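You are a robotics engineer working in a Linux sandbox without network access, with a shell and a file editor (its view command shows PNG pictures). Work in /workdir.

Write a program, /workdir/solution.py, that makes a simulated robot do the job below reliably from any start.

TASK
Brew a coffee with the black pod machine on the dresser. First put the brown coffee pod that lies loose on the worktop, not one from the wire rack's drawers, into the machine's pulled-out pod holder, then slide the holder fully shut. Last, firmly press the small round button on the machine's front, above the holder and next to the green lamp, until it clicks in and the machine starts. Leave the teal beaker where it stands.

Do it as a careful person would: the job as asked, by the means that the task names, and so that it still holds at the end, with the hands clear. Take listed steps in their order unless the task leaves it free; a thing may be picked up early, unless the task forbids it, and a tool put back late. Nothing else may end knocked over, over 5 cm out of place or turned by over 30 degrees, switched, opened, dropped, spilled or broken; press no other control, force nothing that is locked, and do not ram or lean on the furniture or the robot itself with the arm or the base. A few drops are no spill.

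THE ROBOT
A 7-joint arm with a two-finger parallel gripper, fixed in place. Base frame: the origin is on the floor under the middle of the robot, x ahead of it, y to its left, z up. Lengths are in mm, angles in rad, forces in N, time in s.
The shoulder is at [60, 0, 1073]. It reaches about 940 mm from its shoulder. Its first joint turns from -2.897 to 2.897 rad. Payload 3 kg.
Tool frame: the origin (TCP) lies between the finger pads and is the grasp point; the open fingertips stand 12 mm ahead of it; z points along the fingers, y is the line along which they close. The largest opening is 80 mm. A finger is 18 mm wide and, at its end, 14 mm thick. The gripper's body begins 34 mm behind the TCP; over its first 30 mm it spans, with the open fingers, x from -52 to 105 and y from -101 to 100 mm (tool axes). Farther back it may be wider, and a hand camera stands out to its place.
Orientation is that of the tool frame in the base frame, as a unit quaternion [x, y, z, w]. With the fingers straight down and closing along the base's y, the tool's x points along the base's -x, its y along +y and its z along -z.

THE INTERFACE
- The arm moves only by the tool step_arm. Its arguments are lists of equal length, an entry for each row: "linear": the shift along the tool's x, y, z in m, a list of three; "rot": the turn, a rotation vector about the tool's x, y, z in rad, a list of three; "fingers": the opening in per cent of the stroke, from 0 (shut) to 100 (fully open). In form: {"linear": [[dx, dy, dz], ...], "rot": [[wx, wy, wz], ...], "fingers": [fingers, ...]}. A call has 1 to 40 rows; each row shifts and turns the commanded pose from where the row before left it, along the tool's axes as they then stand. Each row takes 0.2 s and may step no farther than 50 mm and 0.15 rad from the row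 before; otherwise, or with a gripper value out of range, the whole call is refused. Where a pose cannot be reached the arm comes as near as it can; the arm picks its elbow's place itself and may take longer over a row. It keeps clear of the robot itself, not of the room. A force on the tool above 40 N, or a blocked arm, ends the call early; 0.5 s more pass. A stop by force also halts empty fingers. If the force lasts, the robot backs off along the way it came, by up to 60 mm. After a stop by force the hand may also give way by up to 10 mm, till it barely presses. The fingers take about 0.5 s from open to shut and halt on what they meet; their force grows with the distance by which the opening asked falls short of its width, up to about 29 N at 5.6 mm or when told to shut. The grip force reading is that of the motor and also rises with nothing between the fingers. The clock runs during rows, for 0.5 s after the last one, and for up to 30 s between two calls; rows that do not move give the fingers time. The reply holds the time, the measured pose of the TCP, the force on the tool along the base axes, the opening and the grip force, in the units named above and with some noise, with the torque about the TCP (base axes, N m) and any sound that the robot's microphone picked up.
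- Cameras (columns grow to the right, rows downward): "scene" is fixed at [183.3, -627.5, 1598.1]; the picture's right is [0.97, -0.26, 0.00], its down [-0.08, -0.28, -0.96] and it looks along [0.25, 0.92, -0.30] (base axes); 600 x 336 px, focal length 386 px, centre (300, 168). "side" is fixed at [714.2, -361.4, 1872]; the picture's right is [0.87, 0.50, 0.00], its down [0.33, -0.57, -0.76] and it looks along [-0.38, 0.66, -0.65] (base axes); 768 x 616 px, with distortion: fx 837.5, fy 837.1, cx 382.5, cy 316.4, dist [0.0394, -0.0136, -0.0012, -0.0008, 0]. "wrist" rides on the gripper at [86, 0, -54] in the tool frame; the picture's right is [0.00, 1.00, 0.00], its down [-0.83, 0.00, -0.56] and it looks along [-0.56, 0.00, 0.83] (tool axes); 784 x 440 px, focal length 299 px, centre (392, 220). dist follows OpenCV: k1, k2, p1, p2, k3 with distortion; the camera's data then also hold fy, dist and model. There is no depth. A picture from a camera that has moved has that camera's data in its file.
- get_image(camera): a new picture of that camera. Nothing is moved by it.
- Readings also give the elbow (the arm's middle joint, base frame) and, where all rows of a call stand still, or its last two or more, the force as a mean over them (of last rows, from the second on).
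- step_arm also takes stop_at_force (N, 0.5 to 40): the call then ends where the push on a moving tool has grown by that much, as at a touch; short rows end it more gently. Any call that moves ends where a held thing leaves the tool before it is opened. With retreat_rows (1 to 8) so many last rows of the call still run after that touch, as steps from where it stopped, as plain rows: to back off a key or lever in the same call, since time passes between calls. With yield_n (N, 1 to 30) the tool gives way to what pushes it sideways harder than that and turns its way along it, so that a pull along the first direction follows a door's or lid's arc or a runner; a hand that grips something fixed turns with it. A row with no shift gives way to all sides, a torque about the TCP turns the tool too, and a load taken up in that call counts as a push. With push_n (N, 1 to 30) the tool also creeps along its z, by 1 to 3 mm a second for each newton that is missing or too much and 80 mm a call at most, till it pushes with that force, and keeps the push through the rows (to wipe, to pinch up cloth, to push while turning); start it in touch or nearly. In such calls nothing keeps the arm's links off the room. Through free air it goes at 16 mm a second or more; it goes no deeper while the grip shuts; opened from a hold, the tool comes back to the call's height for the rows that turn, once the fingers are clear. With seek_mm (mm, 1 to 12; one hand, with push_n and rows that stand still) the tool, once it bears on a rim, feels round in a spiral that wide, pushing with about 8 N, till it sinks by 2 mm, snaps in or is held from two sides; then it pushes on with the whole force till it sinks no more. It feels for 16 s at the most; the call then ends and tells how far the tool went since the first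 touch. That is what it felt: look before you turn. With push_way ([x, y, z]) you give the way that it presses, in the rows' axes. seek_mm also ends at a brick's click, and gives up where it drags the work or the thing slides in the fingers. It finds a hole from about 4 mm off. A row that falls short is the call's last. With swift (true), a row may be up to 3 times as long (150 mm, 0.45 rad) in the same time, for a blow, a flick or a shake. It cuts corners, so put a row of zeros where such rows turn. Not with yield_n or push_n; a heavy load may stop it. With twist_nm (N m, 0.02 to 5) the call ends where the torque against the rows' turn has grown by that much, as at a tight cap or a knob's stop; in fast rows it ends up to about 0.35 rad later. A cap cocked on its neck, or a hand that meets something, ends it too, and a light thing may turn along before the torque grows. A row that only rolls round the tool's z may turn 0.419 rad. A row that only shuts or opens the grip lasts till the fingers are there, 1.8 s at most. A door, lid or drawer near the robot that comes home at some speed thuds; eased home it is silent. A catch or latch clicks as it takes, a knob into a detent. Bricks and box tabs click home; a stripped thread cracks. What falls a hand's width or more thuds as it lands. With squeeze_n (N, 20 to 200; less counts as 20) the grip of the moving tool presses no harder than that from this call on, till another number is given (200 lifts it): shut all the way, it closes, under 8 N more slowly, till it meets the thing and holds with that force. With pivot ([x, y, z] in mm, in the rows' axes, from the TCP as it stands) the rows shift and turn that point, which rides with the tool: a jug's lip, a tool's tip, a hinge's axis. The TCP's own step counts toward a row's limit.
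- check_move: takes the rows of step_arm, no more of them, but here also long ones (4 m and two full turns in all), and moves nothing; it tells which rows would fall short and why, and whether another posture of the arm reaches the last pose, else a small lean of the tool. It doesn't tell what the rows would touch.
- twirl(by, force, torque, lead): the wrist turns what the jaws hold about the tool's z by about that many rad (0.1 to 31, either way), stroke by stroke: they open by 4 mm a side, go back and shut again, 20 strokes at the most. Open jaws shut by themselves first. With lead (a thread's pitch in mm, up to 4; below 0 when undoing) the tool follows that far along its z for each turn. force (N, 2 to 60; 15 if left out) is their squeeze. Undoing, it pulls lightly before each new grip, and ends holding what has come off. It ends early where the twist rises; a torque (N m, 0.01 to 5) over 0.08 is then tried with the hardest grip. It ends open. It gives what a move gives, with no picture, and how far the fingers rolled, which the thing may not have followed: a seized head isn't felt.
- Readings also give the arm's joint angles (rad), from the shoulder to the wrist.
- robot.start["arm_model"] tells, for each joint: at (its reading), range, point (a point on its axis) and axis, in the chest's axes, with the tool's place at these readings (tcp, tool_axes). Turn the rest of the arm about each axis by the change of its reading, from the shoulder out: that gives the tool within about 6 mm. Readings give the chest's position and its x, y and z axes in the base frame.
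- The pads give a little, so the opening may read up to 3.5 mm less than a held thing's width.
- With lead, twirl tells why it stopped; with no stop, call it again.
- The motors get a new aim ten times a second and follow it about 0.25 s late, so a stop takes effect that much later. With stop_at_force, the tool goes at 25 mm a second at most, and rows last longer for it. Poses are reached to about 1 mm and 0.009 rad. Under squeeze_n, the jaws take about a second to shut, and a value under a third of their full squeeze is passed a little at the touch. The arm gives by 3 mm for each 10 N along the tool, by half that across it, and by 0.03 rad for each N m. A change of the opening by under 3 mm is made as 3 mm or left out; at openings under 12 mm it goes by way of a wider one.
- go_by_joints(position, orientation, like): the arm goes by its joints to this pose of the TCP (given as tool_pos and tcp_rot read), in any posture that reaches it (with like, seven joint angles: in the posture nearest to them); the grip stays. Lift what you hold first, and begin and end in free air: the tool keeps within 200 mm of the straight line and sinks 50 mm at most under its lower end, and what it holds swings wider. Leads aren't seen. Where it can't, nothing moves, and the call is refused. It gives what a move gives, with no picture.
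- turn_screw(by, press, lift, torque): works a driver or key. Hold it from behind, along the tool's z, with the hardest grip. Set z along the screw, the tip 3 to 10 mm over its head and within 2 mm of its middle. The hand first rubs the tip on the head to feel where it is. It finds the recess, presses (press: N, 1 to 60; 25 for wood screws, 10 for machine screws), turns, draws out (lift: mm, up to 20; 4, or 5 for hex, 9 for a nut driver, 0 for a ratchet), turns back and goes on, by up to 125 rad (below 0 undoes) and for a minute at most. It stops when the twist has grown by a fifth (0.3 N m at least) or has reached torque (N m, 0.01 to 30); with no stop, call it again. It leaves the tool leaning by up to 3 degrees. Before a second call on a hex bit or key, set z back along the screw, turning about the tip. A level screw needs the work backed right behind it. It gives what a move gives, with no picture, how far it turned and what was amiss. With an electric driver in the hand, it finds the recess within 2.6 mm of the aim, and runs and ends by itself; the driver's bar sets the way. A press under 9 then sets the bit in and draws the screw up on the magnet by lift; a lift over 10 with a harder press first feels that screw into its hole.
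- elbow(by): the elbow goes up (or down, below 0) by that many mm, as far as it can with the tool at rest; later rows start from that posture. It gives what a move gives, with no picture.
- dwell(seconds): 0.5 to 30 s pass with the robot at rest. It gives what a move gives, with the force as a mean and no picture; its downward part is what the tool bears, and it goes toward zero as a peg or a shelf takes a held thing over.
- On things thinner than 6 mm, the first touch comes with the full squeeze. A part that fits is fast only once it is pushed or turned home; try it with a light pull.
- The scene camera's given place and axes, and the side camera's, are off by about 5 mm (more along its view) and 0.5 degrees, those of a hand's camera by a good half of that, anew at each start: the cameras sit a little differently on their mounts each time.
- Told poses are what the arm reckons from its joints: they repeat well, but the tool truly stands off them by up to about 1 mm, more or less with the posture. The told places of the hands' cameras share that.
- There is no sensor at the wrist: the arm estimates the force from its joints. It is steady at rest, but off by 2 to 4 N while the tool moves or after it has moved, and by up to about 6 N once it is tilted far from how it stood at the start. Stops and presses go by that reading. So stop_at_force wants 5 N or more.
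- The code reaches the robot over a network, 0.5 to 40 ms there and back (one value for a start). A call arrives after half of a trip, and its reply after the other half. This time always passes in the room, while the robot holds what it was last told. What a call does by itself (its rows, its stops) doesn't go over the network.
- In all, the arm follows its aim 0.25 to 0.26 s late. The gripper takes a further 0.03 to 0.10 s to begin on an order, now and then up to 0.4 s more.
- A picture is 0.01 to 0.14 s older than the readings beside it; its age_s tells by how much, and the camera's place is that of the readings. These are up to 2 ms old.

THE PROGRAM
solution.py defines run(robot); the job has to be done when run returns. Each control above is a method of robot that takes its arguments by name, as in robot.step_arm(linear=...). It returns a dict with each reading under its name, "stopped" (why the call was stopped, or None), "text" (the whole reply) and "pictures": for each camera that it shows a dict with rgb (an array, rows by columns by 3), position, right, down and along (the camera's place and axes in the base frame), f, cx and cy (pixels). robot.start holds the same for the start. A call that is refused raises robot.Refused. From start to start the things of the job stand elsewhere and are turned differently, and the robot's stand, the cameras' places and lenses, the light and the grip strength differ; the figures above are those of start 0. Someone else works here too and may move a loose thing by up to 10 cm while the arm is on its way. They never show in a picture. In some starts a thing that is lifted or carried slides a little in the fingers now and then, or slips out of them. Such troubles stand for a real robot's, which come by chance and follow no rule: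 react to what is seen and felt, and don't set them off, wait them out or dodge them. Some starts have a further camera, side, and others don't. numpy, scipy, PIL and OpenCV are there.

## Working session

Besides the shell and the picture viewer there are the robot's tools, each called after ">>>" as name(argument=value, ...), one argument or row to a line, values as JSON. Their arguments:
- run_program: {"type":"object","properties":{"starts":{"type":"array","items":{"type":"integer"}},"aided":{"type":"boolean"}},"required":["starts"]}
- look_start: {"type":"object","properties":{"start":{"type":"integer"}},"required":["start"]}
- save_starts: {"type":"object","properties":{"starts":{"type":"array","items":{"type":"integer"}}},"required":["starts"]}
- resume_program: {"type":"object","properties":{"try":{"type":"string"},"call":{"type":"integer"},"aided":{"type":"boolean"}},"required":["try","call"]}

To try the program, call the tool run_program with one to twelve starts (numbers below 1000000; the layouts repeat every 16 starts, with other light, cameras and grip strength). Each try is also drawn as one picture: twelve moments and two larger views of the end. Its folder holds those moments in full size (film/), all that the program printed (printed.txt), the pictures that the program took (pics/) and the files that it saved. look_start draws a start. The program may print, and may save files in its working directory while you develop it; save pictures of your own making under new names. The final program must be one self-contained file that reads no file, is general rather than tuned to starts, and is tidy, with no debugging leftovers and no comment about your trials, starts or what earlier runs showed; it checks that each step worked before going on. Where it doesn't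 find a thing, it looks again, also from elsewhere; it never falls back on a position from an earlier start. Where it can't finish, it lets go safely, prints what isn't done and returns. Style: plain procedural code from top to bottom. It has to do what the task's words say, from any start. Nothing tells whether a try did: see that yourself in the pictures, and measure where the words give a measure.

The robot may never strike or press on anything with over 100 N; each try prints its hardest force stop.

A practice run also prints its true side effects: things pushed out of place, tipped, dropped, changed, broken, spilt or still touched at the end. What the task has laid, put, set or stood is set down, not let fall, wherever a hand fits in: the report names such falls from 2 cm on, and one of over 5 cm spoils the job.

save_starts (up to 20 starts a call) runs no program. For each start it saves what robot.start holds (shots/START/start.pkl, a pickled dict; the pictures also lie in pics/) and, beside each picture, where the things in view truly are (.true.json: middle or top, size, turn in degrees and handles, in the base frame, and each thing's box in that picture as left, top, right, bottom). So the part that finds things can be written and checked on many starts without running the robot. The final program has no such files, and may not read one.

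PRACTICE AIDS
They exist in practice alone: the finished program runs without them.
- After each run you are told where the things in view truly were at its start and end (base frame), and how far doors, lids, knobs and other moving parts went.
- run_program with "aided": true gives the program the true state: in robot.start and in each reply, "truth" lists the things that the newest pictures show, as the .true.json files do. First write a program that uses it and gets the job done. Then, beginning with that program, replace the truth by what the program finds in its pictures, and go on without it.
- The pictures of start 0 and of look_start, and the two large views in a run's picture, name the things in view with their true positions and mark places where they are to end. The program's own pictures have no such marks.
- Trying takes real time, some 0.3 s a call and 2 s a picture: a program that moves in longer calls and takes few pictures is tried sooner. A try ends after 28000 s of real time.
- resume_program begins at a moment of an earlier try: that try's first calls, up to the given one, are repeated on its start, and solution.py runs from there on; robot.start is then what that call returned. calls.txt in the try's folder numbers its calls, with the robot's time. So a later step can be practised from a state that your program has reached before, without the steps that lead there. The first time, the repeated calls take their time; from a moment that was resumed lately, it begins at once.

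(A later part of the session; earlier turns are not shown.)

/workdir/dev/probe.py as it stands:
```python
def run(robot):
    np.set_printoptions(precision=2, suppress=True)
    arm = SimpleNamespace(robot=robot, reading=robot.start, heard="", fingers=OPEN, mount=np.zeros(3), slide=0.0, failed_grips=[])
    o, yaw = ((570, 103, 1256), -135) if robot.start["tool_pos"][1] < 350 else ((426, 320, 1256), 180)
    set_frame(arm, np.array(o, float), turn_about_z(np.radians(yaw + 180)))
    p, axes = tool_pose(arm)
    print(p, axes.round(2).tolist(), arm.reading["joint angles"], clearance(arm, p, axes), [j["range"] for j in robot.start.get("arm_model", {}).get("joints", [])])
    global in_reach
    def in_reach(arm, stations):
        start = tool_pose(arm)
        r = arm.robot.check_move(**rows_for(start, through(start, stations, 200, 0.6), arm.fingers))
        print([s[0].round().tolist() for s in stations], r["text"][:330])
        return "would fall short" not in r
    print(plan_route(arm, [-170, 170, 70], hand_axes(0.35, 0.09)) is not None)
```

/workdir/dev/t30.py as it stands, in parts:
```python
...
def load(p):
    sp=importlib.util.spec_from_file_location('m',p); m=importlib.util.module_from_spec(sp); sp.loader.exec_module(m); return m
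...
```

>>> run_program(
  starts=[4007,4011,3021,3023,3024,3027,4005,4006,311,412],
)

```text
start 4007: the program ran to its end; ended at 90 s after 84 calls; force stops 0; side effects: none; picture: runs/056_start4007/film.png
truly, at the start (base frame, mm): coffee pod middle [658.0, 83.0, 925.0], turned 46.0 degrees; coffee machine holder top [626.0, -280.0, 1256.0], turned 180.0 degrees; pod holder middle [614.0, -280.0, 1268.0], slid to 85.0 (shut 0.0, open 85.0); coffee button middle [667.0, -310.0, 1344.0], slid to -0.0 (shut 0.0, open 3.0)
truly, at the end (base frame, mm): coffee pod middle [718.0, -278.0, 1271.0], turned 30.0 degrees; coffee machine holder top [711.0, -280.0, 1256.0], turned -180.0 degrees; pod holder middle [699.0, -280.0, 1268.0], slid to 0.0 (shut 0.0, open 85.0); coffee button middle [668.0, -310.0, 1344.0], slid to -0.0 (shut 0.0, open 3.0); espresso beaker middle [710.0, -280.0, 1154.0], turned -180.0 degrees; pod coffee machine middle [820.0, -280.0, 1235.0], turned -90.0 degrees; coffee pod middle [680.0, -280.0, 1022.0], turned -180.0 degrees; coffee pod middle [680.0, -350.0, 1022.0], turned -180.0 degrees
truly, parts that move: pod holder slides from 0 (shut) to 85 (open) mm: 85 at the start, -0 to 85 on the way, 0 at the end; coffee button slides from 0 (shut) to 3 (open) mm: -0 at the start, -0 to 3 on the way, -0 at the end; upper pod drawer slides from 0 (shut) to 200 (open) mm: 0 at the start, 0 to 0 on the way, 0 at the end; tea light drawer slides from 0 (shut) to 205 (open) mm: 0 at the start, 0 to 0 on the way, 0 at the end; battery drawer slides from 0 (shut) to 394 (open) mm: 0 at the start, 0 to 0 on the way, 0 at the end; clothes peg drawer slides from 0 (shut) to 205 (open) mm: 0 at the start, 0 to 0 on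 the way, 0 at the end; lower pod drawer slides from 0 (shut) to 200 (open) mm: 0 at the start, 0 to 0 on the way, 0 at the end
DBG mount [-0.4  1.5 -1.5] 0.73
DBG mount [ 0.1  0.5 -0.1] 0.74
DBG machine [ 666.64 -310.22 1343.21   -0.02    0.  ] [0.72 0.38]
DBG machine [ 38.25 -29.49  88.04   0.02   0.47] [0.76 0.63]
DBG found [  29.6  361.4 -331. ] [0. 0. 1.] 0.77
DBG grip [0. 0. 0.] None 0.1 0
DBG moved 48 [  51.  414. -331.]
DBG grip [0. 0. 0.] None 0.1 0
DBG moved 100 [  63.7  450.2 -331. ]
DBG grip [10.  0.  0.] None 0.0 0
DBG pod [  63.3  449.8 -331. ] [0. 0. 1.] 1.12 3
DBG width 44.2
DBG tilts [0, 0, 0, 6, 18]
DBG held [  4.5   0.  -16.9] -15.0 1.02
DBG lowered [-5.4  0.3 48.7] 44.0
DBG seated [5.47 2.   0.  ] 0.84
DBG pushed [ 1.1 -0.8 19.1] heard: click None [-2.8 -1.7 -0.4]
DBG machine [ 39.9  -30.1   87.88   0.    86.22] [0.76 0.9 ]
DBG pressed [ 26.7 -32.1  89. ] heard: click None [-5.9 -2.4 -1.7]
DBG lamp 255 105.0
The coffee is brewing.

start 4011: the program ran to its end; ended at 79 s after 72 calls; force stops 0; side effects: none; picture: runs/056_start4011/film.png
truly, at the start (base frame, mm): coffee pod middle [158.0, 506.0, 925.0], turned -166.0 degrees; coffee machine holder top [570.0, 245.0, 1256.0], turned -135.0 degrees; pod holder middle [561.0, 236.0, 1268.0], slid to 85.0 (shut 0.0, open 85.0); coffee button middle [620.0, 253.0, 1344.0], slid to -0.0 (shut 0.0, open 3.0)
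truly, at the end (base frame, mm): coffee pod middle [626.0, 302.0, 1271.0], turned 171.0 degrees; coffee machine holder top [630.0, 305.0, 1256.0], turned -135.0 degrees; pod holder middle [621.0, 296.0, 1268.0], slid to 0.0 (shut 0.0, open 85.0); coffee button middle [621.0, 253.0, 1344.0], slid to -0.0 (shut 0.0, open 3.0); espresso beaker middle [629.0, 304.0, 1154.0], turned -135.0 degrees; pod coffee machine middle [707.0, 382.0, 1235.0], turned -45.0 degrees; mug middle [718.0, 450.0, 1536.0], turned -39.0 degrees; mug middle [814.0, 350.0, 1536.0], turned -48.0 degrees; coffee pod middle [608.0, 283.0, 1022.0], turned -135.0 degrees; coffee pod middle [658.0, 233.0, 1022.0], turned -135.0 degrees
truly, parts that move: pod holder slides from 0 (shut) to 85 (open) mm: 85 at the start, -0 to 85 on the way, 0 at the end; coffee button slides from 0 (shut) to 3 (open) mm: -0 at the start, -0 to 3 on the way, -0 at the end; upper pod drawer slides from 0 (shut) to 200 (open) mm: 0 at the start, 0 to 0 on the way, 0 at the end; battery drawer slides from 0 (shut) to 394 (open) mm: 0 at the start, 0 to 0 on the way, 0 at the end; clothes peg drawer slides from 0 (shut) to 205 (open) mm: 0 at the start, 0 to 0 on the way, 0 at the end; tea light drawer slides from 0 (shut) to 205 (open) mm: 0 at the start, 0 to 0 on the way, 0 at the end; lower pod drawer slides from 0 (shut) to 200 (open) mm: 0 at the start, 0 to 0 on the way, 0 at the end
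DBG mount [-0.4  0.7 -3.8] 0.82
DBG mount [ 0.2  0.2 -0.2] 0.82
DBG machine [ 622.09  251.62 1341.45    0.77    0.  ] [0.8  0.54]
DBG machine [ 37.19 -28.95  88.75   0.01   0.23] [0.82 0.79]
DBG found [-109.4  475.4 -331. ] [0. 0. 1.] 1.04
DBG grip [20.  0.  0.] None 0.1 0
DBG pod [-108.5  474.9 -331. ] [0. 0. 1.] 1.09 2
DBG width 44.5
DBG tilts [0, 0, 0, 6, 18]
DBG held [  5.2   0.  -16.5] -16.4 1.0
DBG lowered [-5.5  0.2 48.9] 44.2
DBG seated [-3.77  1.    0.  ] 0.79
DBG pushed [ 0.9 -0.5 19.6] heard: click None [-6.6 -3.1 -0.5]
DBG machine [ 39.71 -30.26  88.07   0.    85.58] [0.81 0.93]
DBG pressed [ 26.6 -31.2  89.6] heard: click None [-10.5  -2.   -2.4]
DBG lamp 255 90.0
The coffee is brewing.

start 3021: the program ran to its end; ended at 79 s after 71 calls; force stops 0; side effects: none; picture: runs/056_start3021/film.png
truly, at the start (base frame, mm): coffee pod middle [765.0, 288.0, 925.0], turned -28.0 degrees; coffee machine holder top [528.0, -75.0, 1256.0], turned 135.0 degrees; pod holder middle [519.0, -66.0, 1268.0], slid to 85.0 (shut 0.0, open 85.0); coffee button middle [536.0, -126.0, 1344.0], slid to -0.0 (shut 0.0, open 3.0); pod coffee machine middle [665.0, -212.0, 1235.0], turned -135.0 degrees; espresso beaker middle [587.0, -134.0, 1154.0], turned 135.0 degrees
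truly, at the end (base frame, mm): coffee pod middle [587.0, -135.0, 1271.0], turned -52.0 degrees; coffee machine holder top [588.0, -135.0, 1256.0], turned 135.0 degrees; pod holder middle [579.0, -126.0, 1268.0], slid to 0.0 (shut 0.0, open 85.0); coffee button middle [536.0, -126.0, 1344.0], slid to -0.0 (shut 0.0, open 3.0); espresso beaker middle [587.0, -134.0, 1154.0], turned 135.0 degrees; pod coffee machine middle [665.0, -212.0, 1235.0], turned -135.0 degrees; coffee pod middle [566.0, -113.0, 1022.0], turned 135.0 degrees; coffee pod middle [516.0, -163.0, 1022.0], turned 135.0 degrees
truly, parts that move: pod holder slides from 0 (shut) to 85 (open) mm: 85 at the start, -0 to 85 on the way, 0 at the end; coffee button slides from 0 (shut) to 3 (open) mm: -0 at the start, -0 to 3 on the way, -0 at the end; upper pod drawer slides from 0 (shut) to 200 (open) mm: 0 at the start, 0 to 0 on the way, 0 at the end; battery drawer slides from 0 (shut) to 394 (open) mm: 0 at the start, 0 to 0 on the way, 0 at the end; tea light drawer slides from 0 (shut) to 205 (open) mm: 0 at the start, 0 to 0 on the way, 0 at the end; clothes peg drawer slides from 0 (shut) to 205 (open) mm: 0 at the start, 0 to 0 on the way, 0 at the end; lower pod drawer slides from 0 (shut) to 200 (open) mm: 0 at the start, 0 to 0 on the way, 0 at the end
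DBG mount [-2.8 -0.1  3.8] 0.79
DBG mount [ 0.   0.5 -0.2] 0.81
DBG machine [ 536.41 -124.48 1342.23   -0.78    0.  ] [0.8  0.47]
DBG machine [ 37.21 -30.7   88.84  -0.01   0.91] [0.79 0.75]
DBG found [ -89.9  425.4 -331. ] [0. 0. 1.] 0.98
DBG grip [30.  0.  0.] None 0.1 0
DBG pod [ -89.5  424.3 -331. ] [0. 0. 1.] 1.06 2
DBG width 44.2
DBG tilts [18, 0, 0, 6, 18]
DBG held [  5.    0.  -17.3] -16.4 1.02
DBG lowered [-4.2  0.2 48.5] 44.0
DBG seated [-2.09 -1.    0.  ] 0.86
DBG pushed [ 1.4  1.3 20. ] heard: click None [-5.2  0.3 -0.5]
DBG machine [ 40.37 -30.    87.74   0.    85.58] [0.8  0.94]
DBG pressed [ 26.7 -29.4  89.9] heard: click None [-8.3  0.1 -0.7]
DBG lamp 255 111.0
The coffee is brewing.

start 3023: the program ran to its end; ended at 78 s after 72 calls; force stops 0; side effects: none; picture: runs/056_start3023/film.png
truly, at the start (base frame, mm): coffee pod middle [721.0, 254.0, 925.0], turned -39.0 degrees; coffee machine holder top [726.0, -30.0, 1256.0], turned 180.0 degrees; pod holder middle [714.0, -30.0, 1268.0], slid to 85.0 (shut 0.0, open 85.0); coffee button middle [767.0, -60.0, 1344.0], slid to -0.0 (shut 0.0, open 3.0)
truly, at the end (base frame, mm): coffee pod middle [814.0, -29.0, 1271.0], turned -55.0 degrees; coffee machine holder top [811.0, -30.0, 1256.0], turned 180.0 degrees; pod holder middle [799.0, -30.0, 1268.0], slid to 0.0 (shut 0.0, open 85.0); coffee button middle [768.0, -60.0, 1344.0], slid to -0.0 (shut 0.0, open 3.0); espresso beaker middle [810.0, -30.0, 1154.0], turned 180.0 degrees; pod coffee machine middle [920.0, -30.0, 1235.0], turned -90.0 degrees; mug middle [976.0, 10.0, 1536.0], turned -84.0 degrees; mug middle [973.0, -129.0, 1536.0], turned -93.0 degrees; coffee pod middle [780.0, -30.0, 1022.0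], turned 180.0 degrees; coffee pod middle [780.0, -100.0, 1022.0], turned 180.0 degrees
truly, parts that move: pod holder slides from 0 (shut) to 85 (open) mm: 85 at the start, -0 to 85 on the way, 0 at the end; coffee button slides from 0 (shut) to 3 (open) mm: -0 at the start, -0 to 3 on the way, -0 at the end; upper pod drawer slides from 0 (shut) to 200 (open) mm: 0 at the start, 0 to 0 on the way, 0 at the end; tea light drawer slides from 0 (shut) to 205 (open) mm: 0 at the start, 0 to 0 on the way, 0 at the end; battery drawer slides from 0 (shut) to 394 (open) mm: 0 at the start, 0 to 0 on the way, 0 at the end; lower pod drawer slides from 0 (shut) to 200 (open) mm: 0 at the start, 0 to 0 on the way, 0 at the end
DBG mount [-2.2  3.1  1.5] 0.82
DBG mount [0.1 0.3 0. ] 0.84
DBG machine [ 768.13  -62.09 1342.5    -0.02    0.  ] [0.81 0.62]
DBG machine [ 38.89 -29.21  88.4    0.    -1.12] [0.82 0.69]
DBG found [ -10.1  282.3 -331. ] [0. 0. 1.] 0.93
DBG grip [10.  0.  0.] None 0.0 0
DBG pod [ -12.2  284.  -331. ] [0. 0. 1.] 1.07 2
DBG width 44.6
DBG tilts [0, 6, 12, 6, 18]
DBG held [  4.3   0.  -17.7] -14.3 0.97
DBG lowered [-6.8  0.1 48.3] 44.2
DBG seated [-1.12  1.    0.  ] 0.81
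DBG pushed [-0.9 -0.7 19.3] heard: click None [-11.8   1.4  -0.3]
DBG machine [ 39.4  -30.07  87.98   0.    85.  ] [0.82 0.95]
DBG pressed [ 25.9 -30.3  90.4] heard: click None [-13.2   1.3  -1.3]
DBG lamp 255 78.0
The coffee is brewing.

start 3024: the program ran to its end; ended at 99 s after 85 calls; force stops 0; side effects: none; picture: runs/056_start3024/film.png
truly, at the start (base frame, mm): coffee pod middle [401.0, 282.0, 925.0], turned 118.0 degrees; coffee machine holder top [570.0, 103.0, 1256.0], turned -135.0 degrees; pod holder middle [561.0, 95.0, 1268.0], slid to 85.0 (shut 0.0, open 85.0); coffee button middle [620.0, 111.0, 1344.0], slid to -0.0 (shut 0.0, open 3.0); right china cupboard door middle [378.0, 528.0, 1627.0], turned to 0.0 degrees (shut 0.0, open 100.0); mug middle [718.0, 308.0, 1536.0], turned -39.0 degrees
truly, at the end (base frame, mm): coffee pod middle [637.0, 168.0, 1271.0], turned 136.0 degrees; coffee machine holder top [630.0, 163.0, 1256.0], turned -135.0 degrees; pod holder middle [621.0, 155.0, 1268.0], slid to 0.0 (shut 0.0, open 85.0); coffee button middle [621.0, 112.0, 1344.0], slid to -0.0 (shut 0.0, open 3.0); espresso beaker middle [629.0, 163.0, 1154.0], turned -135.0 degrees; pod coffee machine middle [707.0, 241.0, 1235.0], turned -45.0 degrees; mug middle [718.0, 308.0, 1536.0], turned -39.0 degrees; mug middle [814.0, 209.0, 1536.0], turned -48.0 degrees; coffee pod middle [608.0, 142.0, 1022.0], turned -135.0 degrees; coffee pod middle [658.0, 92.0, 1022.0], turned -135.0 degrees
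truly, parts that move: pod holder slides from 0 (shut) to 85 (open) mm: 85 at the start, -0 to 85 on the way, 0 at the end; coffee button slides from 0 (shut) to 3 (open) mm: -0 at the start, -0 to 3 on the way, -0 at the end; right china cupboard door turns from 0 (shut) to 100 (open) degrees: 0 at the start, 0 to 0 on the way, 0 at the end; upper pod drawer slides from 0 (shut) to 200 (open) mm: 0 at the start, 0 to 0 on the way, 0 at the end; tea light drawer slides from 0 (shut) to 205 (open) mm: 0 at the start, 0 to 0 on the way, 0 at the end; lower pod drawer slides from 0 (shut) to 200 (open) mm: 0 at the start, 0 to 0 on the way, 0 at the end; battery drawer slides from 0 (shut) to 394 (open) mm: 0 at the start, 0 to 0 on the way, 0 at the end
DBG mount [-4.1 -1.2 -0.2] 0.75
DBG mount [ 0.   0.2 -0.2] 0.76
DBG machine [ 620.92  110.84 1343.42    0.77    0.  ] [0.75 0.41]
DBG machine [ 38.59 -29.67  88.23   0.01  -0.58] [0.8  0.73]
DBG found [   6.   247.4 -331. ] [0. 0. 1.] 0.97
DBG grip [60.  0.  0.] None 1.3 0
DBG moved 48 [ -33.6  199.1 -331. ]
DBG grip [-60.   0.   0.] None 1.4 0
DBG moved 100 [ -57.8  171.9 -331. ]
DBG grip [-10.  12.   0.] None 1.3 0
DBG pod [ -57.7  171.2 -331. ] [0. 0. 1.] 1.04 3
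DBG width 44.3
DBG tilts [0, 0, 0, 6, 18]
DBG held [  0.5   0.  -16.9] -5.0 0.96
DBG lowered [-3.7 -0.3 48.5] 44.3
DBG seated [-10.58  -1.     0.  ] 0.63
DBG pushed [-0.3 -1.7 18.8] heard: click None [-10.9   2.6   0.6]
DBG machine [ 38.83 -29.84  88.16   0.    86.73] [0.79 0.93]
DBG pressed [ 26.5 -31.4  89.4] heard: click None [-14.    2.9  -0.4]
DBG lamp 255 108.0
The coffee is brewing.

start 3027: the program ran to its end; ended at 232 s after 257 calls; force stops 0; side effects: none; picture: runs/056_start3027/film.png
truly, at the start (base frame, mm): coffee pod middle [652.0, 304.0, 925.0], turned -119.0 degrees; coffee machine holder top [726.0, 20.0, 1256.0], turned 180.0 degrees; pod holder middle [714.0, 20.0, 1268.0], slid to 85.0 (shut 0.0, open 85.0); coffee button middle [767.0, -10.0, 1344.0], slid to -0.0 (shut 0.0, open 3.0)
truly, at the end (base frame, mm): coffee pod middle [822.0, 19.0, 1271.0], turned 13.0 degrees; coffee machine holder top [811.0, 20.0, 1256.0], turned -180.0 degrees; pod holder middle [799.0, 20.0, 1268.0], slid to 0.0 (shut 0.0, open 85.0); coffee button middle [768.0, -10.0, 1344.0], slid to -0.0 (shut 0.0, open 3.0); espresso beaker middle [810.0, 20.0, 1154.0], turned -180.0 degrees; pod coffee machine middle [920.0, 20.0, 1235.0], turned -90.0 degrees; mug middle [976.0, 60.0, 1536.0], turned -84.0 degrees; mug middle [973.0, -79.0, 1536.0], turned -93.0 degrees; coffee pod middle [780.0, 20.0, 1022.0], turned 180.0 degrees; coffee pod middle [780.0, -50.0, 1022.0], turned 180.0 degrees
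truly, parts that move: pod holder slides from 0 (shut) to 85 (open) mm: 85 at the start, -0 to 85 on the way, 0 at the end; coffee button slides from 0 (shut) to 3 (open) mm: -0 at the start, -0 to 3 on the way, -0 at the end; upper pod drawer slides from 0 (shut) to 200 (open) mm: 0 at the start, 0 to 0 on the way, 0 at the end; tea light drawer slides from 0 (shut) to 205 (open) mm: 0 at the start, 0 to 0 on the way, 0 at the end; battery drawer slides from 0 (shut) to 394 (open) mm: 0 at the start, 0 to 0 on the way, 0 at the end; lower pod drawer slides from 0 (shut) to 200 (open) mm: 0 at the start, 0 to 0 on the way, 0 at the end; clothes peg drawer slides from 0 (shut) to 205 (open) mm: 0 at the start, 0 to 0 on the way, 0 at the end; right china cupboard door turns from 0 (shut) to 100 (open) degrees: 0 at the start, 0 to 0 on the way, 0 at the end
DBG mount [ 2.1 -3.2 -4.7] 0.82
DBG mount [-0.3 -0.1 -0.1] 0.82
DBG machine [ 765.     -8.12 1342.81    0.02    0.  ] [0.81 0.51]
DBG machine [ 38.62 -29.91  88.23  -0.     1.8 ] [0.82 0.72]
DBG found [ -71.1  282.4 -331. ] [0. 0. 1.] 0.89
DBG grip [10.  0.  0.] None 0.1 0
DBG pod [ -69.2  283.7 -331. ] [0. 0. 1.] 1.04 2
DBG width 44.3
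DBG tilts [0, 6, 12, 6, 18]
DBG carry ended [ 13. 285. -63.] 0.0 stopped in row 9: the held thing left the tool; the commanded pose is now the measured one
DBG back [  20.  300. -271.]
DBG back [ -71.  282. -266.]
DBG back [ -71.  282. -214.]
DBG back [-170.  170.   70.]
DBG machine [ 39.81 -30.    87.9    0.     1.86] [0.82 0.7 ]
DBG found [  93.5  295.1 -327.1] [0.96 0.05 0.26] 0.58
DBG grip [170. -60.  95.] None 14.3 2
DBG pod [ 105.1  300.8 -331. ] [ 0.  0. -1.] 0.68 4
DBG width 37.3
DBG put [   9.  289. -316.] [-135.   12.] [-0.67 -0.67 -0.31]
DBG down [ 0.1 -0.1  2. ] 37.1
DBG back [   9.  289. -281.]
DBG back [ -26.  298. -281.]
DBG back [ -60.  308. -281.]
DBG machine [ 39.27 -30.07  88.05   0.     1.87] [0.82 0.71]
DBG found [  -3.8  303.  -327.1] [-0.81 -0.52  0.26] 0.89
DBG grip [33. 25.  2.] None 4.5 0
DBG pod [  -2.3  303.9 -327.1] [-0.84 -0.49  0.26] 1.08 4
DBG width 44.3
DBG put [  -1.  282. -315.] [105. -48.] [-0.04 -0.05  1.  ]
DBG down [-0.3  0.3  2.1] 44.3
DBG back [  -1.  282. -280.]
DBG back [  -8.  289. -278.]
DBG back [ -15.  296. -273.]
DBG machine [ 39.48 -30.    87.96   0.     1.58] [0.82 0.71]
DBG found [  -2.6  280.3 -331. ] [0. 0. 1.] 0.92
DBG grip [10.  0.  0.] None 0.0 0
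DBG pod [  -0.9  281.9 -331. ] [0. 0. 1.] 1.06 2
DBG width 44.3
DBG tilts [0, 6, 12, 6, 18]
DBG held [  5.8   0.  -18.7] -14.3 0.98
DBG lowered [-4.4  0.  48.4] 44.1
DBG seated [10.57 -1.    0.  ] 0.86
DBG pushed [ 2.5  0.1 19.3] heard: click None [-1.9  2.8  0. ]
DBG machine [ 41.44 -30.35  87.62   0.    85.58] [0.81 0.93]
DBG pressed [ 26.4 -30.9  89.6] heard: click None [-10.    1.8   0.2]
DBG lamp 255 79.0
The coffee is brewing.

start 4005: the program ran to its end; ended at 299 s after 358 calls; force stops 0; side effects: none; picture: runs/056_start4005/film.png
truly, at the start (base frame, mm): coffee pod middle [831.0, 216.0, 925.0], turned -130.0 degrees; coffee machine holder top [528.0, -146.0, 1256.0], turned 135.0 degrees; pod holder middle [519.0, -137.0, 1268.0], slid to 85.0 (shut 0.0, open 85.0); coffee button middle [536.0, -196.0, 1344.0], slid to -0.0 (shut 0.0, open 3.0)
truly, at the end (base frame, mm): coffee pod middle [591.0, -210.0, 1271.0], turned 80.0 degrees; coffee machine holder top [588.0, -206.0, 1256.0], turned 135.0 degrees; pod holder middle [579.0, -197.0, 1268.0], slid to 0.0 (shut 0.0, open 85.0); coffee button middle [536.0, -196.0, 1344.0], slid to -0.0 (shut 0.0, open 3.0); espresso beaker middle [587.0, -205.0, 1154.0], turned 135.0 degrees; pod coffee machine middle [665.0, -283.0, 1235.0], turned -135.0 degrees; mug middle [732.0, -294.0, 1536.0], turned -129.0 degrees; mug middle [633.0, -390.0, 1536.0], turned -138.0 degrees; coffee pod middle [566.0, -184.0, 1022.0], turned 135.0 degrees; coffee pod middle [516.0, -233.0, 1022.0], turned 135.0 degrees
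truly, parts that move: pod holder slides from 0 (shut) to 85 (open) mm: 85 at the start, -0 to 85 on the way, 0 at the end; coffee button slides from 0 (shut) to 3 (open) mm: -0 at the start, -0 to 3 on the way, -0 at the end; upper pod drawer slides from 0 (shut) to 200 (open) mm: 0 at the start, 0 to 0 on the way, 0 at the end; battery drawer slides from 0 (shut) to 394 (open) mm: 0 at the start, 0 to 0 on the way, 0 at the end; clothes peg drawer slides from 0 (shut) to 205 (open) mm: 0 at the start, 0 to 0 on the way, 0 at the end; tea light drawer slides from 0 (shut) to 205 (open) mm: 0 at the start, 0 to 0 on the way, 0 at the end; lower pod drawer slides from 0 (shut) to 200 (open) mm: 0 at the start, 0 to 0 on the way, 0 at the end; teaspoon drawer slides from 0 (shut) to 394 (open) mm: 0 at the start, 0 to 0 on the way, 0 at the end
 1345.39   -0.78    0.  ] [0.79 0.62]
DBG machine [ 35.92 -30.37  87.44  -0.01   0.4 ] [0.79 0.77]
DBG found [ -35.3  470.2 -331. ] [0. 0. 1.] 0.88
DBG grip [30. 12.  0.] None 1.3 15
DBG pod [ -39.6  470.2 -331. ] [0. 0. 1.] 0.99 2
DBG width 44.7
DBG tilts [0, 0, 0, 6, 18]
DBG carry ended [ -4. 222.   4.] 0.0 stopped in row 12: the held thing left the tool; the commanded pose is now the measured one
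DBG machine [ 40.25 -29.82  87.96   0.    -1.42] [0.78 0.75]
DBG found [ -67.4  118.3 -331. ] [ 0.  0. -1.] 0.66
DBG grip [ 10.  25. 107.] None 11.7 0
DBG pod [ -70.3  117.7 -331. ] [ 0.  0. -1.] 0.69 4
DBG width 40.0
DBG put [ -37.  287. -318.] [105. -48.] [ 0.25 -0.92 -0.29]
DBG down [0.5 0.1 6.1] 0.0
DBG back [ -37.  287. -283.]
DBG back [-120.  287. -283.]
DBG back [-120.  202. -280.]
DBG machine [ 39.57 -30.26  88.91   0.    -0.05] [0.78 0.76]
DBG found [  -7.2  263.2 -327.1] [ 0.42 -0.87  0.26] 0.52
DBG grip [110. -15.  42.] None 8.4 0
DBG pod [ -10.3  262.1 -327.1] [ 0.31 -0.92  0.26] 0.66 4
DBG width 44.7
DBG put [  -9.  272. -321.] [ 45. -15.] [-0.7  -0.67  0.26]
DBG down [-1.  -0.5 -0.8] 44.7
DBG back [  -9.  272. -286.]
DBG back [ -10.  267. -282.]
DBG back [  -9.  262. -274.]
DBG back [ -14.  275. -224.]
DBG back [ -31.  271. -225.]
DBG back [ -49.  267. -226.]
DBG machine [ 39.83 -29.98  87.63   0.    -0.7 ] [0.79 0.75]
DBG found [  -3.7  286.9 -327.1] [-0.77 -0.58  0.26] 0.86
DBG grip [37. 25.  2.] None 4.3 0
DBG pod [  -7.7  286.4 -327.1] [-0.78 -0.56  0.26] 0.96 4
DBG width 44.5
DBG put [  -1.  281. -315.] [120. -48.] [-0.   -0.04  1.  ]
DBG down [ 0.4  0.5 -1. ] 44.5
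DBG back [  -1.  281. -280.]
DBG back [ -10.  280. -278.]
DBG back [ -17.  278. -273.]
DBG machine [ 39.92 -30.09  87.77   0.    -1.  ] [0.8  0.76]
DBG found [   4.5  280.2 -331. ] [0. 0. 1.] 0.91
DBG grip [20.  0.  0.] None 0.1 0
DBG back [   4.  280. -266.]
DBG back [   4.  280. -214.]
DBG back [-170.  170.   70.]
DBG machine [ 38.97 -30.    88.42   0.    -0.72] [0.8  0.75]
DBG found [  79.6  302.8 -331. ] [0. 0. 1.] 0.85
DBG grip [ 0. 25.  0.] None 4.8 0
DBG pod [  73.9  302.6 -331. ] [0. 0. 1.] 0.92 2
DBG width 44.5
DBG tilts [0, 0, 0, 6, 18]
DBG held [ -2.3   0.  -20.8] 9.3 0.74
DBG lowered [-5.7 -0.  46.4] 44.4
DBG seated [3.28 0.   0.  ] 0.86
DBG pushed [ 0.3 -0.2 19.2] heard: click None [-6.8  0.6 -1.2]
DBG machine [ 38.47 -30.    87.88   0.    86.45] [0.78 0.94]
DBG pressed [ 27.3 -29.3  89.1] heard: click None [-11.    0.   -0.9]
DBG lamp 246 100.0
The coffee is brewing.

start 4006: the program ran to its end; ended at 79 s after 71 calls; force stops 0; side effects: none; picture: runs/056_start4006/film.png
truly, at the start (base frame, mm): coffee pod middle [640.0, 179.0, 925.0], turned 30.0 degrees; coffee machine holder top [457.0, -75.0, 1256.0], turned 135.0 degrees; pod holder middle [448.0, -66.0, 1268.0], slid to 85.0 (shut 0.0, open 85.0); coffee button middle [465.0, -125.0, 1344.0], slid to -0.0 (shut 0.0, open 3.0); pod coffee machine middle [594.0, -212.0, 1235.0], turned -135.0 degrees; espresso beaker middle [516.0, -134.0, 1154.0], turned 135.0 degrees; mug middle [562.0, -319.0, 1536.0], turned -138.0 degrees
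truly, at the end (base frame, mm): coffee pod middle [515.0, -128.0, 1271.0], turned -10.0 degrees; coffee machine holder top [517.0, -135.0, 1256.0], turned 135.0 degrees; pod holder middle [508.0, -126.0, 1268.0], slid to 0.0 (shut 0.0, open 85.0); coffee button middle [465.0, -126.0, 1344.0], slid to -0.0 (shut 0.0, open 3.0); espresso beaker middle [516.0, -134.0, 1154.0], turned 135.0 degrees; pod coffee machine middle [594.0, -212.0, 1235.0], turned -135.0 degrees; mug middle [562.0, -319.0, 1536.0], turned -138.0 degrees; coffee pod middle [495.0, -113.0, 1022.0], turned 135.0 degrees; coffee pod middle [445.0, -163.0, 1022.0], turned 135.0 degrees
truly, parts that move: pod holder slides from 0 (shut) to 85 (open) mm: 85 at the start, -0 to 85 on the way, 0 at the end; coffee button slides from 0 (shut) to 3 (open) mm: -0 at the start, -0 to 3 on the way, -0 at the end; upper pod drawer slides from 0 (shut) to 200 (open) mm: 0 at the start, 0 to 0 on the way, 0 at the end; tea light drawer slides from 0 (shut) to 205 (open) mm: 0 at the start, 0 to 0 on the way, 0 at the end; battery drawer slides from 0 (shut) to 394 (open) mm: 0 at the start, 0 to 0 on the way, 0 at the end; lower pod drawer slides from 0 (shut) to 200 (open) mm: 0 at the start, 0 to 0 on the way, 0 at the end
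DBG mount [ 0.4  2.2 -2.9] 0.8
DBG mount [-0.4 -0.2  0.1] 0.82
DBG machine [ 464.89 -125.66 1342.11   -0.78    0.  ] [0.8  0.49]
DBG machine [ 37.63 -30.02  88.84  -0.01   1.31] [0.78 0.75]
DBG found [ -50.3  308.4 -331. ] [0. 0. 1.] 0.92
DBG grip [30.  0.  0.] None 0.0 0
DBG pod [ -49.8  309.  -331. ] [0. 0. 1.] 1.09 2
DBG width 44.5
DBG tilts [18, 0, 0, 6, 18]
DBG held [  8.    0.  -17.9] -15.0 0.9
DBG lowered [-7.5  0.  48.8] 44.5
DBG seated [-5.69  3.    0.  ] 0.8
DBG pushed [ 1.3  0.2 19.2] heard: click None [-8.3  2.   1.2]
DBG machine [ 40.3  -30.    87.72   0.    85.77] [0.79 0.93]
DBG pressed [ 26.4 -29.2  89.1] heard: click None [-16.1   0.7   2.5]
DBG lamp 255 120.0
The coffee is brewing.

start 311: the program ran to its end; ended at 82 s after 73 calls; force stops 0; side effects: none; picture: runs/056_start311/film.png
truly, at the start (base frame, mm): coffee pod middle [658.0, 83.0, 925.0], turned 46.0 degrees; coffee machine holder top [626.0, -280.0, 1256.0], turned 180.0 degrees; pod holder middle [614.0, -280.0, 1268.0], slid to 85.0 (shut 0.0, open 85.0); coffee button middle [667.0, -310.0, 1344.0], slid to -0.0 (shut 0.0, open 3.0)
truly, at the end (base frame, mm): coffee pod middle [706.0, -281.0, 1271.0], turned 42.0 degrees; coffee machine holder top [711.0, -280.0, 1256.0], turned -180.0 degrees; pod holder middle [699.0, -280.0, 1268.0], slid to 0.0 (shut 0.0, open 85.0); coffee button middle [668.0, -310.0, 1344.0], slid to -0.0 (shut 0.0, open 3.0); espresso beaker middle [710.0, -280.0, 1154.0], turned -180.0 degrees; pod coffee machine middle [820.0, -280.0, 1235.0], turned -90.0 degrees; mug middle [876.0, -240.0, 1536.0], turned -84.0 degrees; mug middle [873.0, -378.0, 1536.0], turned -93.0 degrees; coffee pod middle [680.0, -280.0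, 1022.0], turned -180.0 degrees; coffee pod middle [680.0, -350.0, 1022.0], turned -180.0 degrees
truly, parts that move: pod holder slides from 0 (shut) to 85 (open) mm: 85 at the start, -0 to 85 on the way, 0 at the end; coffee button slides from 0 (shut) to 3 (open) mm: -0 at the start, -0 to 3 on the way, -0 at the end; tea light drawer slides from 0 (shut) to 205 (open) mm: 0 at the start, 0 to 0 on the way, 0 at the end; battery drawer slides from 0 (shut) to 394 (open) mm: 0 at the start, 0 to 0 on the way, 0 at the end; clothes peg drawer slides from 0 (shut) to 205 (open) mm: 0 at the start, 0 to 0 on the way, 0 at the end; upper pod drawer slides from 0 (shut) to 200 (open) mm: 0 at the start, 0 to 0 on the way, 0 at the end; lower pod drawer slides from 0 (shut) to 200 (open) mm: 0 at the start, 0 to 0 on the way, 0 at the end
DBG mount [ 5.   1.1 -3.6] 0.81
DBG mount [ 0.3  0.4 -0.1] 0.82
DBG machine [ 666.32 -312.02 1342.81   -0.02    0.  ] [0.8  0.44]
DBG machine [ 39.46 -28.86  88.05   0.01  -0.24] [0.82 0.75]
DBG found [  28.8  359.7 -331. ] [0. 0. 1.] 0.93
DBG grip [0. 0. 0.] None 0.1 0
DBG pod [  28.9  363.  -331. ] [0. 0. 1.] 1.06 2
DBG width 44.5
DBG tilts [0, 0, 0, 6, 18]
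DBG held [  3.8   0.  -16.5] -14.3 1.0
DBG lowered [-5.5  0.3 48.6] 44.5
DBG seated [-6.24  0.    0.  ] 0.73
DBG pushed [ 0.3 -0.7 19.2] heard: click None [-10.6  -1.8  -2. ]
DBG machine [ 39.97 -30.1   87.98   0.    84.12] [0.82 0.94]
DBG pressed [ 25.9 -32.5  90.1] heard: click None [-15.5  -0.5  -2.7]
DBG lamp 255 96.0
The coffee is brewing.

start 412: the program ran to its end; ended at 355 s after 475 calls; force stops 0; side effects: none; picture: runs/056_start412/film.png
truly, at the start (base frame, mm): coffee pod middle [109.0, 791.0, 925.0], turned -18.0 degrees; coffee machine holder top [499.0, 528.0, 1256.0], turned -135.0 degrees; pod holder middle [490.0, 519.0, 1268.0], slid to 85.0 (shut 0.0, open 85.0); coffee button middle [550.0, 536.0, 1344.0], slid to -0.0 (shut 0.0, open 3.0)
truly, at the end (base frame, mm): coffee pod middle [561.0, 588.0, 1271.0], turned 76.0 degrees; coffee machine holder top [559.0, 588.0, 1256.0], turned -135.0 degrees; pod holder middle [551.0, 579.0, 1268.0], slid to 0.0 (shut 0.0, open 85.0); coffee button middle [550.0, 536.0, 1344.0], slid to -0.0 (shut 0.0, open 3.0); espresso beaker middle [559.0, 587.0, 1154.0], turned -135.0 degrees; pod coffee machine middle [636.0, 665.0, 1235.0], turned -45.0 degrees; coffee pod middle [537.0, 566.0, 1022.0], turned -135.0 degrees; coffee pod middle [587.0, 516.0, 1022.0], turned -135.0 degrees
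truly, parts that move: pod holder slides from 0 (shut) to 85 (open) mm: 85 at the start, -0 to 85 on the way, 0 at the end; coffee button slides from 0 (shut) to 3 (open) mm: -0 at the start, -0 to 3 on the way, -0 at the end; upper pod drawer slides from 0 (shut) to 200 (open) mm: 0 at the start, 0 to 0 on the way, 0 at the end; battery drawer slides from 0 (shut) to 394 (open) mm: 0 at the start, 0 to 0 on the way, 0 at the end; clothes peg drawer slides from 0 (shut) to 205 (open) mm: 0 at the start, 0 to 0 on the way, 0 at the end; tea light drawer slides from 0 (shut) to 205 (open) mm: 0 at the start, 0 to 0 on the way, -0 at the end; lower pod drawer slides from 0 (shut) to 200 (open) mm: 0 at the start, 0 to 0 on the way, 0 at the end
75]
DBG found [  34.   245.3 -331. ] [ 0.  0. -1.] 0.75
DBG grip [-30.  25. 107.] None 12.2 0
DBG pod [  31.9  245.9 -331. ] [ 0.  0. -1.] 0.75 4
DBG width 40.2
DBG put [  -4.  287. -318.] [120. -48.] [ 0.48 -0.83 -0.29]
DBG travel failed [  -4.  287. -283.] stopped in row 19: the held thing left the tool; the commanded pose is now the measured one [   2.  279. -283.]
DBG down [ 5.9 -7.7 35.2] 0.0
DBG back [  -4.  287. -283.]
DBG back [   8.  273. -281.]
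DBG back [  20.  259. -279.]
DBG back [  33.  246. -275.]
DBG back [  33.  246. -223.]
DBG back [ -26.  245. -231.]
DBG machine [ 38.83 -30.07  88.14   0.    -0.51] [0.82 0.76]
DBG found [  69.5  224.5 -327.1] [ 0.73 -0.64  0.26] 0.61
DBG grip [150. -60.  87.] (8, -8) 4.6 0
DBG pod [  66.1  225.8 -327.1] [ 0.77 -0.58  0.26] 0.63 4
DBG width 40.2
DBG drawn [-53.  14.   1.] 39.4 None
DBG machine [ 39.29 -29.91  88.07   0.    -0.4 ] [0.82 0.76]
DBG found [  24.1  248.7 -327.1] [ 0.86 -0.44  0.26] 0.62
DBG grip [-26.  25.  75.] None 11.1 0
DBG pod [  21.4  249.2 -327.1] [ 0.87 -0.42  0.26] 0.81 4
DBG width 44.5
DBG put [ -11.  286. -321.] [150.  12.] [-0.87  0.5   0.03]
DBG down [-0.1  0.1 -1. ] 44.5
DBG back [ -11.  286. -286.]
DBG back [ -60.  286. -286.]
DBG back [ -60.  276. -283.]
DBG back [ -60.  265. -281.]
DBG back [ -60.  255. -278.]
DBG machine [ 40.04 -29.98  87.96   0.    -0.72] [0.82 0.75]
DBG found [  26.9  298.7 -327.1] [-0.5   0.82  0.26] 0.58
DBG grip [303.  25.   2.] None 5.4 0
DBG pod [  24.5  299.4 -327.1] [-0.52  0.81  0.26] 0.93 4
DBG width 44.5
DBG put [  -1.  282. -315.] [120. -48.] [ 0.02 -0.03  1.  ]
DBG down [ 0.   0.1 -0.6] 44.5
DBG back [  -1.  282. -280.]
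DBG back [ -60.  282. -276.]
DBG back [ -41.  289. -276.]
DBG back [ -22.  297. -276.]
DBG back [  -2.  304. -276.]
DBG back [  18.  311. -273.]
DBG back [  18.  311. -221.]
DBG back [  -7.  304. -224.]
DBG back [ -33.  299. -227.]
DBG back [-170.  170.   70.]
DBG machine [ 39.25 -30.09  87.98   0.    -0.4 ] [0.82 0.77]
DBG found [   2.1  279.1 -331. ] [0. 0. 1.] 0.99
DBG grip [10.  0.  0.] None 0.1 0
DBG pod [  -0.8  280.3 -331. ] [0. 0. 1.] 1.03 2
DBG width 44.1
DBG tilts [0, 18, 18, 12, 18]
DBG held [  5.5   0.  -17.4] -15.0 0.96
DBG lowered [-7.4 -0.7 47.3] 44.1
DBG seated [ 1.6 -1.   0. ] 0.82
DBG pushed [ 0.6  0.7 19.2] heard: click None [-8.1 -0.  -0.7]
DBG machine [ 39.78 -30.09  87.9    0.    84.74] [0.83 0.94]
DBG pressed [ 26.2 -29.9  90.1] heard: click None [-13.9   0.6  -1.1]
DBG lamp 255 95.0
The coffee is brewing.
```

```bash
cd /workdir && cat dev/forearm.py && sed -n 40,60p runs/055_start6/calls.txt | cut -c1-260 && ls runs/055_start6 && diff main.py solution.py | head -3
```

```text
# ---- DEV HARNESS: true forearm clearance after each move
_mv = move
def _links(arm):
    m = MODEL
    pts = [np.array(p, float) for p in m["point"]] + [np.array(m["tcp"], float)]
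    ax = [np.array(a, float) for a in m["axis"]]
    for i, (q, q0) in enumerate(zip(arm.reading["joint angles"], m["at"])):
        R = Rotation.from_rotvec(ax[i] / np.linalg.norm(ax[i]) * (q - q0)).as_matrix()
        for j in range(i + 1, 8):
            pts[j] = pts[i] + R @ (pts[j] - pts[i])
            if j < 7: ax[j] = R @ ax[j]
    return (np.array(pts) + arm.reading["chest position"] - arm.origin) @ arm.axes
def move(arm, position, axes, step=28, settle=1, via=(), **options):
    r = _mv(arm, position, axes, step, settle, via, **options)
    if arm.origin.any():
        p = _links(arm)
        true = furniture_distance(np.concatenate([np.linspace(p[3], p[4], 20), np.linspace(p[4], p[6], 5)])) - ARM_RADIUS
        if true < 45:
            print("ARM", tool_pose(arm)[0].round(), "true", round(true), "model", round(clearance(arm, *tool_pose(arm))), "elbow", p[3].round(), "wrist", p[4].round(), np.round(arm.reading["joint angles"], 1))
    return r
MODEL = {'at': [0.96447, -0.37629, 0.10472, 1.29905, 0.04957, 2.21814, 1.09101], 'range': [[-2.86234, 2.86234], [-1.72788, 1.72788], [-2.86234, 2.86234], [0.10472, 3.03687], [-2.86234, 2.86234], [-0.57596, 3.12414], [-3.64774, 2.07694]], 'point': [[60.0, 0.0, 0.0], [60.0, 0.0, 0.0], [-6.2, -95.4, 293.9], [30.2, -27.8, 324.0], [145.4, 202.0, 620.9], [145.4, 202.0, 620.9], [185.8, 280.0, 513.8]], 'axis': [[0.0, 0.0, 1.0], [-0.8217, 0.5699, 0.0], [-0.2094, -0.302, 0.93], [-0.8726, 0.487, -0.0384], [0.3688, 0.7084, 0.6018], [-0.8874, 0.461, 0.0012], [-0.0018, -0.0009, -1.0]], 'slides': [False, False, False, False, False, False, False], 'tcp': [185.6, 280.0, 413.8], 'tool_axes': [[-1.0, -0.0006, 0.0018], [-0.0006, 1.0, -0.0009], [-0.0018, -0.0009, -1.0]]}
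40 38.3 s check_move
41 39.8 s step_arm
42 39.8 s get_image
43 40.0 s check_move
44 42.4 s step_arm
45 43.7 s elbow
46 43.7 s get_image
47 44.1 s check_move
48 47.5 s step_arm
49 47.5 s get_image
50 49.0 s check_move
51 49.0 s check_move
52 49.1 s check_move
53 49.1 s check_move
54 54.3 s step_arm
55 54.3 s get_image
56 56.1 s check_move
57 57.3 s step_arm
58 57.3 s get_image
59 60.1 s step_arm
60 62.2 s step_arm
calls.txt
film
film.png
pics
printed.txt
solution.py
```

```bash
cd /workdir && cat dev/resume13.py; awk '{printf "%s:%s%s ", $1,$2,substr($4,1,1)}' runs/055_start6/calls.txt; echo; ls runs/055_start6/pics | head -80 | tr '\n' ' '
```

```text
# ---- DEV HARNESS
def locate_machine(arm):
    here = np.array(arm.reading["tool_pos"])
    o, yaw = min(FRAMES, key=lambda f: np.linalg.norm(np.array(f[2]) - (here - f[0]) @ turn_about_z(np.radians(f[1] + 180))))[:2]
    set_frame(arm, np.array(o, float), turn_about_z(np.radians(yaw + 180)))
    set_fingers(arm, OPEN)
    travel(arm, [-130, 60, 140], hand_axes(-0.25, np.radians(30)))
    calibrated_look(arm); calibrated_look(arm)
    ok = survey_machine(arm, turning=True)
    if arm.slide > 6: pull_holder_out(arm)
    return ok
def shut_holder(arm): return True
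def start_machine(arm): return True
FRAMES = [((528, -75, 1256), 135, (-38, 425, -270))]
1:2.6s 2:2.6g 3:4.4s 4:4.4g 5:5.0c 6:7.6s 7:7.6g 8:7.6c 9:9.3s 10:9.3g 11:9.4c 12:10.9s 13:10.9g 14:11.4c 15:13.7s 16:13.8g 17:14.9c 18:15.0c 19:18.3s 20:18.3g 21:19.2c 22:20.3s 23:21.1e 24:21.1g 25:23.6s 26:25.7s 27:27.4s 28:29.2s 29:29.2c 30:29.2c 31:30.5s 32:32.0s 33:32.0c 34:32.1c 35:36.5s 36:36.5g 37:36.5c 38:38.2s 39:38.2g 40:38.3c 41:39.8s 42:39.8g 43:40.0c 44:42.4s 45:43.7e 46:43.7g 47:44.1c 48:47.5s 49:47.5g 50:49.0c 51:49.0c 52:49.1c 53:49.1c 54:54.3s 55:54.3g 56:56.1c 57:57.3s 58:57.3g 59:60.1s 60:62.2s 61:63.7s 62:65.5s 63:65.5c 64:65.6c 65:65.7c 66:65.8c 67:69.7s 68:71.2s 69:72.5e 70:74.4s 71:76.5s 72:77.8s 73:79.8s 74:80.9s 75:80.9c 76:81.0c 77:81.0c 78:81.9s 79:82.7e 80:82.8c 81:82.9c 82:82.9c 83:84.2s 84:85.2e 85:85.3c 86:85.4c 87:85.4c 88:87.7s 89:87.8c 90:87.9c 91:88.0c 92:90.3s 93:90.3c 94:90.4c 95:96.0s 96:96.0g 97:96.0c 98:97.7s 99:97.7g 100:97.8c 101:99.3s 102:99.3g 103:99.6c 104:102.0s 105:102.0g 106:102.4c 107:106.2s 108:107.0e 109:107.0g 110:108.7c 111:108.7c 112:108.8c 113:108.8c 114:108.8c 115:108.8c 116:108.8c 117:108.9c 118:111.0s 119:111.0g 120:114.5c 121:115.7s 122:115.7g 123:119.2s 124:121.3s 125:122.7s 126:124.4s 127:124.4c 128:124.5c 129:124.5c 130:124.5c 131:124.6c 132:124.6c 133:124.6c 134:124.7c 135:124.7c 136:124.7c 137:124.8c 138:124.8c 139:129.4s 140:130.7s 141:132.2s 142:134.1s 143:135.2s 144:135.3c 145:135.4c 146:135.4c 147:136.5s 148:136.6c 149:136.8c 150:136.8c 151:138.9s 152:139.0c 153:139.1c 154:139.1c 155:141.0s 156:141.1c 157:141.2c 158:141.2c 159:143.2s 160:143.3c 161:143.3c 162:148.3s 163:148.3g 164:148.3c 165:150.1s 166:150.1g 167:150.1c 168:151.6s 169:151.7g 170:151.9c 171:154.2s 172:154.3g 173:155.4c 174:155.5c 175:159.5s 176:160.7e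 177:160.7g 178:161.2c 179:162.4s 180:162.4g 181:164.9s 182:167.0s 183:168.3s 184:170.0s 185:170.0c 186:170.1c 187:171.8s 188:171.8c 189:171.8c 190:171.8c 191:171.9c 192:177.2s 193:177.2g 194:178.4s 195:180.1s 196:182.9s 197:184.3s 198:185.8s 199:185.8g 200:187.3s 201:188.8s 202:190.1s 203:191.0s 204:195.1s 205:198.8s 206:200.8s 207:201.9s 208:203.4s 209:203.4c 210:204.9s 211:204.9g 212:205.0c 213:206.7s 214:206.7g 215:206.7c 216:208.3s 217:208.3g 218:209.9s 219:211.5s 220:212.8s 221:215.1s 222:216.6s 223:218.1s 224:218.1g 225:218.1c 226:219.7s 
000_scene.json 000_scene.png 000_side.json 000_side.png 000_wrist.json 000_wrist.png 002_wrist.json 002_wrist.png 004_wrist.json 004_wrist.png 008_wrist.json 008_wrist.png 011_wrist.json 011_wrist.png 015_wrist.json 015_wrist.png 018_wrist.json 018_wrist.png 023_wrist.json 023_wrist.png 027_wrist.json 027_wrist.png 042_wrist.json 042_wrist.png 045_wrist.json 045_wrist.png 048_wrist.json 048_wrist.png 053_wrist.json 053_wrist.png 057_wrist.json 057_wrist.png 064_wrist.json 064_wrist.png 067_wrist.json 067_wrist.png 112_wrist.json 112_wrist.png 115_wrist.json 115_wrist.png 118_wrist.json 118_wrist.png 122_wrist.json 122_wrist.png 126_wrist.json 126_wrist.png 137_wrist.json 137_wrist.png 141_wrist.json 141_wrist.png 186_wrist.json 186_wrist.png 189_wrist.json 189_wrist.png 192_wrist.json 192_wrist.png 195_wrist.json 195_wrist.png 201_wrist.json 201_wrist.png 204_wrist.json 204_wrist.png 219_wrist.json 219_wrist.png 225_wrist.json 225_wrist.png 239_wrist.json 239_wrist.png 242_wrist.json 242_wrist.png 245_wrist.json 245_wrist.png 253_wrist.json 253_wrist.png 
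```

View /workdir/runs/055_start6/film.png

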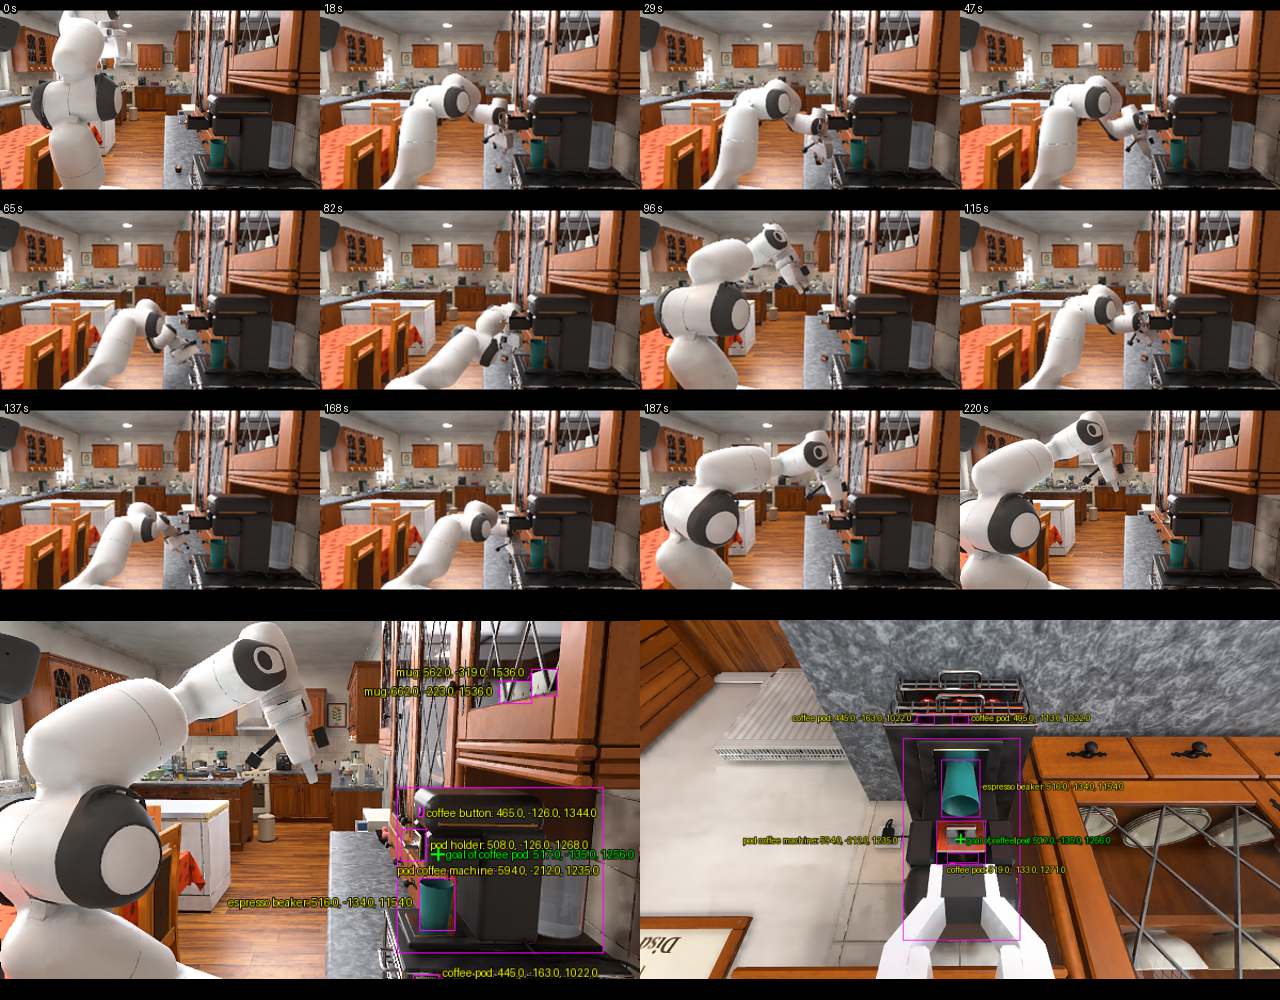

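```bash
cd /workdir && python3 - <<'EOF'
import pickle,glob
s=open('main.py').read()
h=open('dev/resume13.py').read().replace("FRAMES = [((528, -75, 1256), 135, (-38, 425, -270))]","FRAMES = [((457, -75, 1256), 135, (-38, 425, -270))]")
f=open('dev/forearm.py').read()
m=pickle.load(open('shots/6/start.pkl','rb'))['arm_model'] if glob.glob('shots/6/start.pkl') else None
print(m is not None)
if m: f=f[:f.index('MODEL = {')]+'MODEL = %r\n'%m
open('solution.py','w').write(s+h+f)
EOF
python3 -c "import solution"
```

```text
True
```

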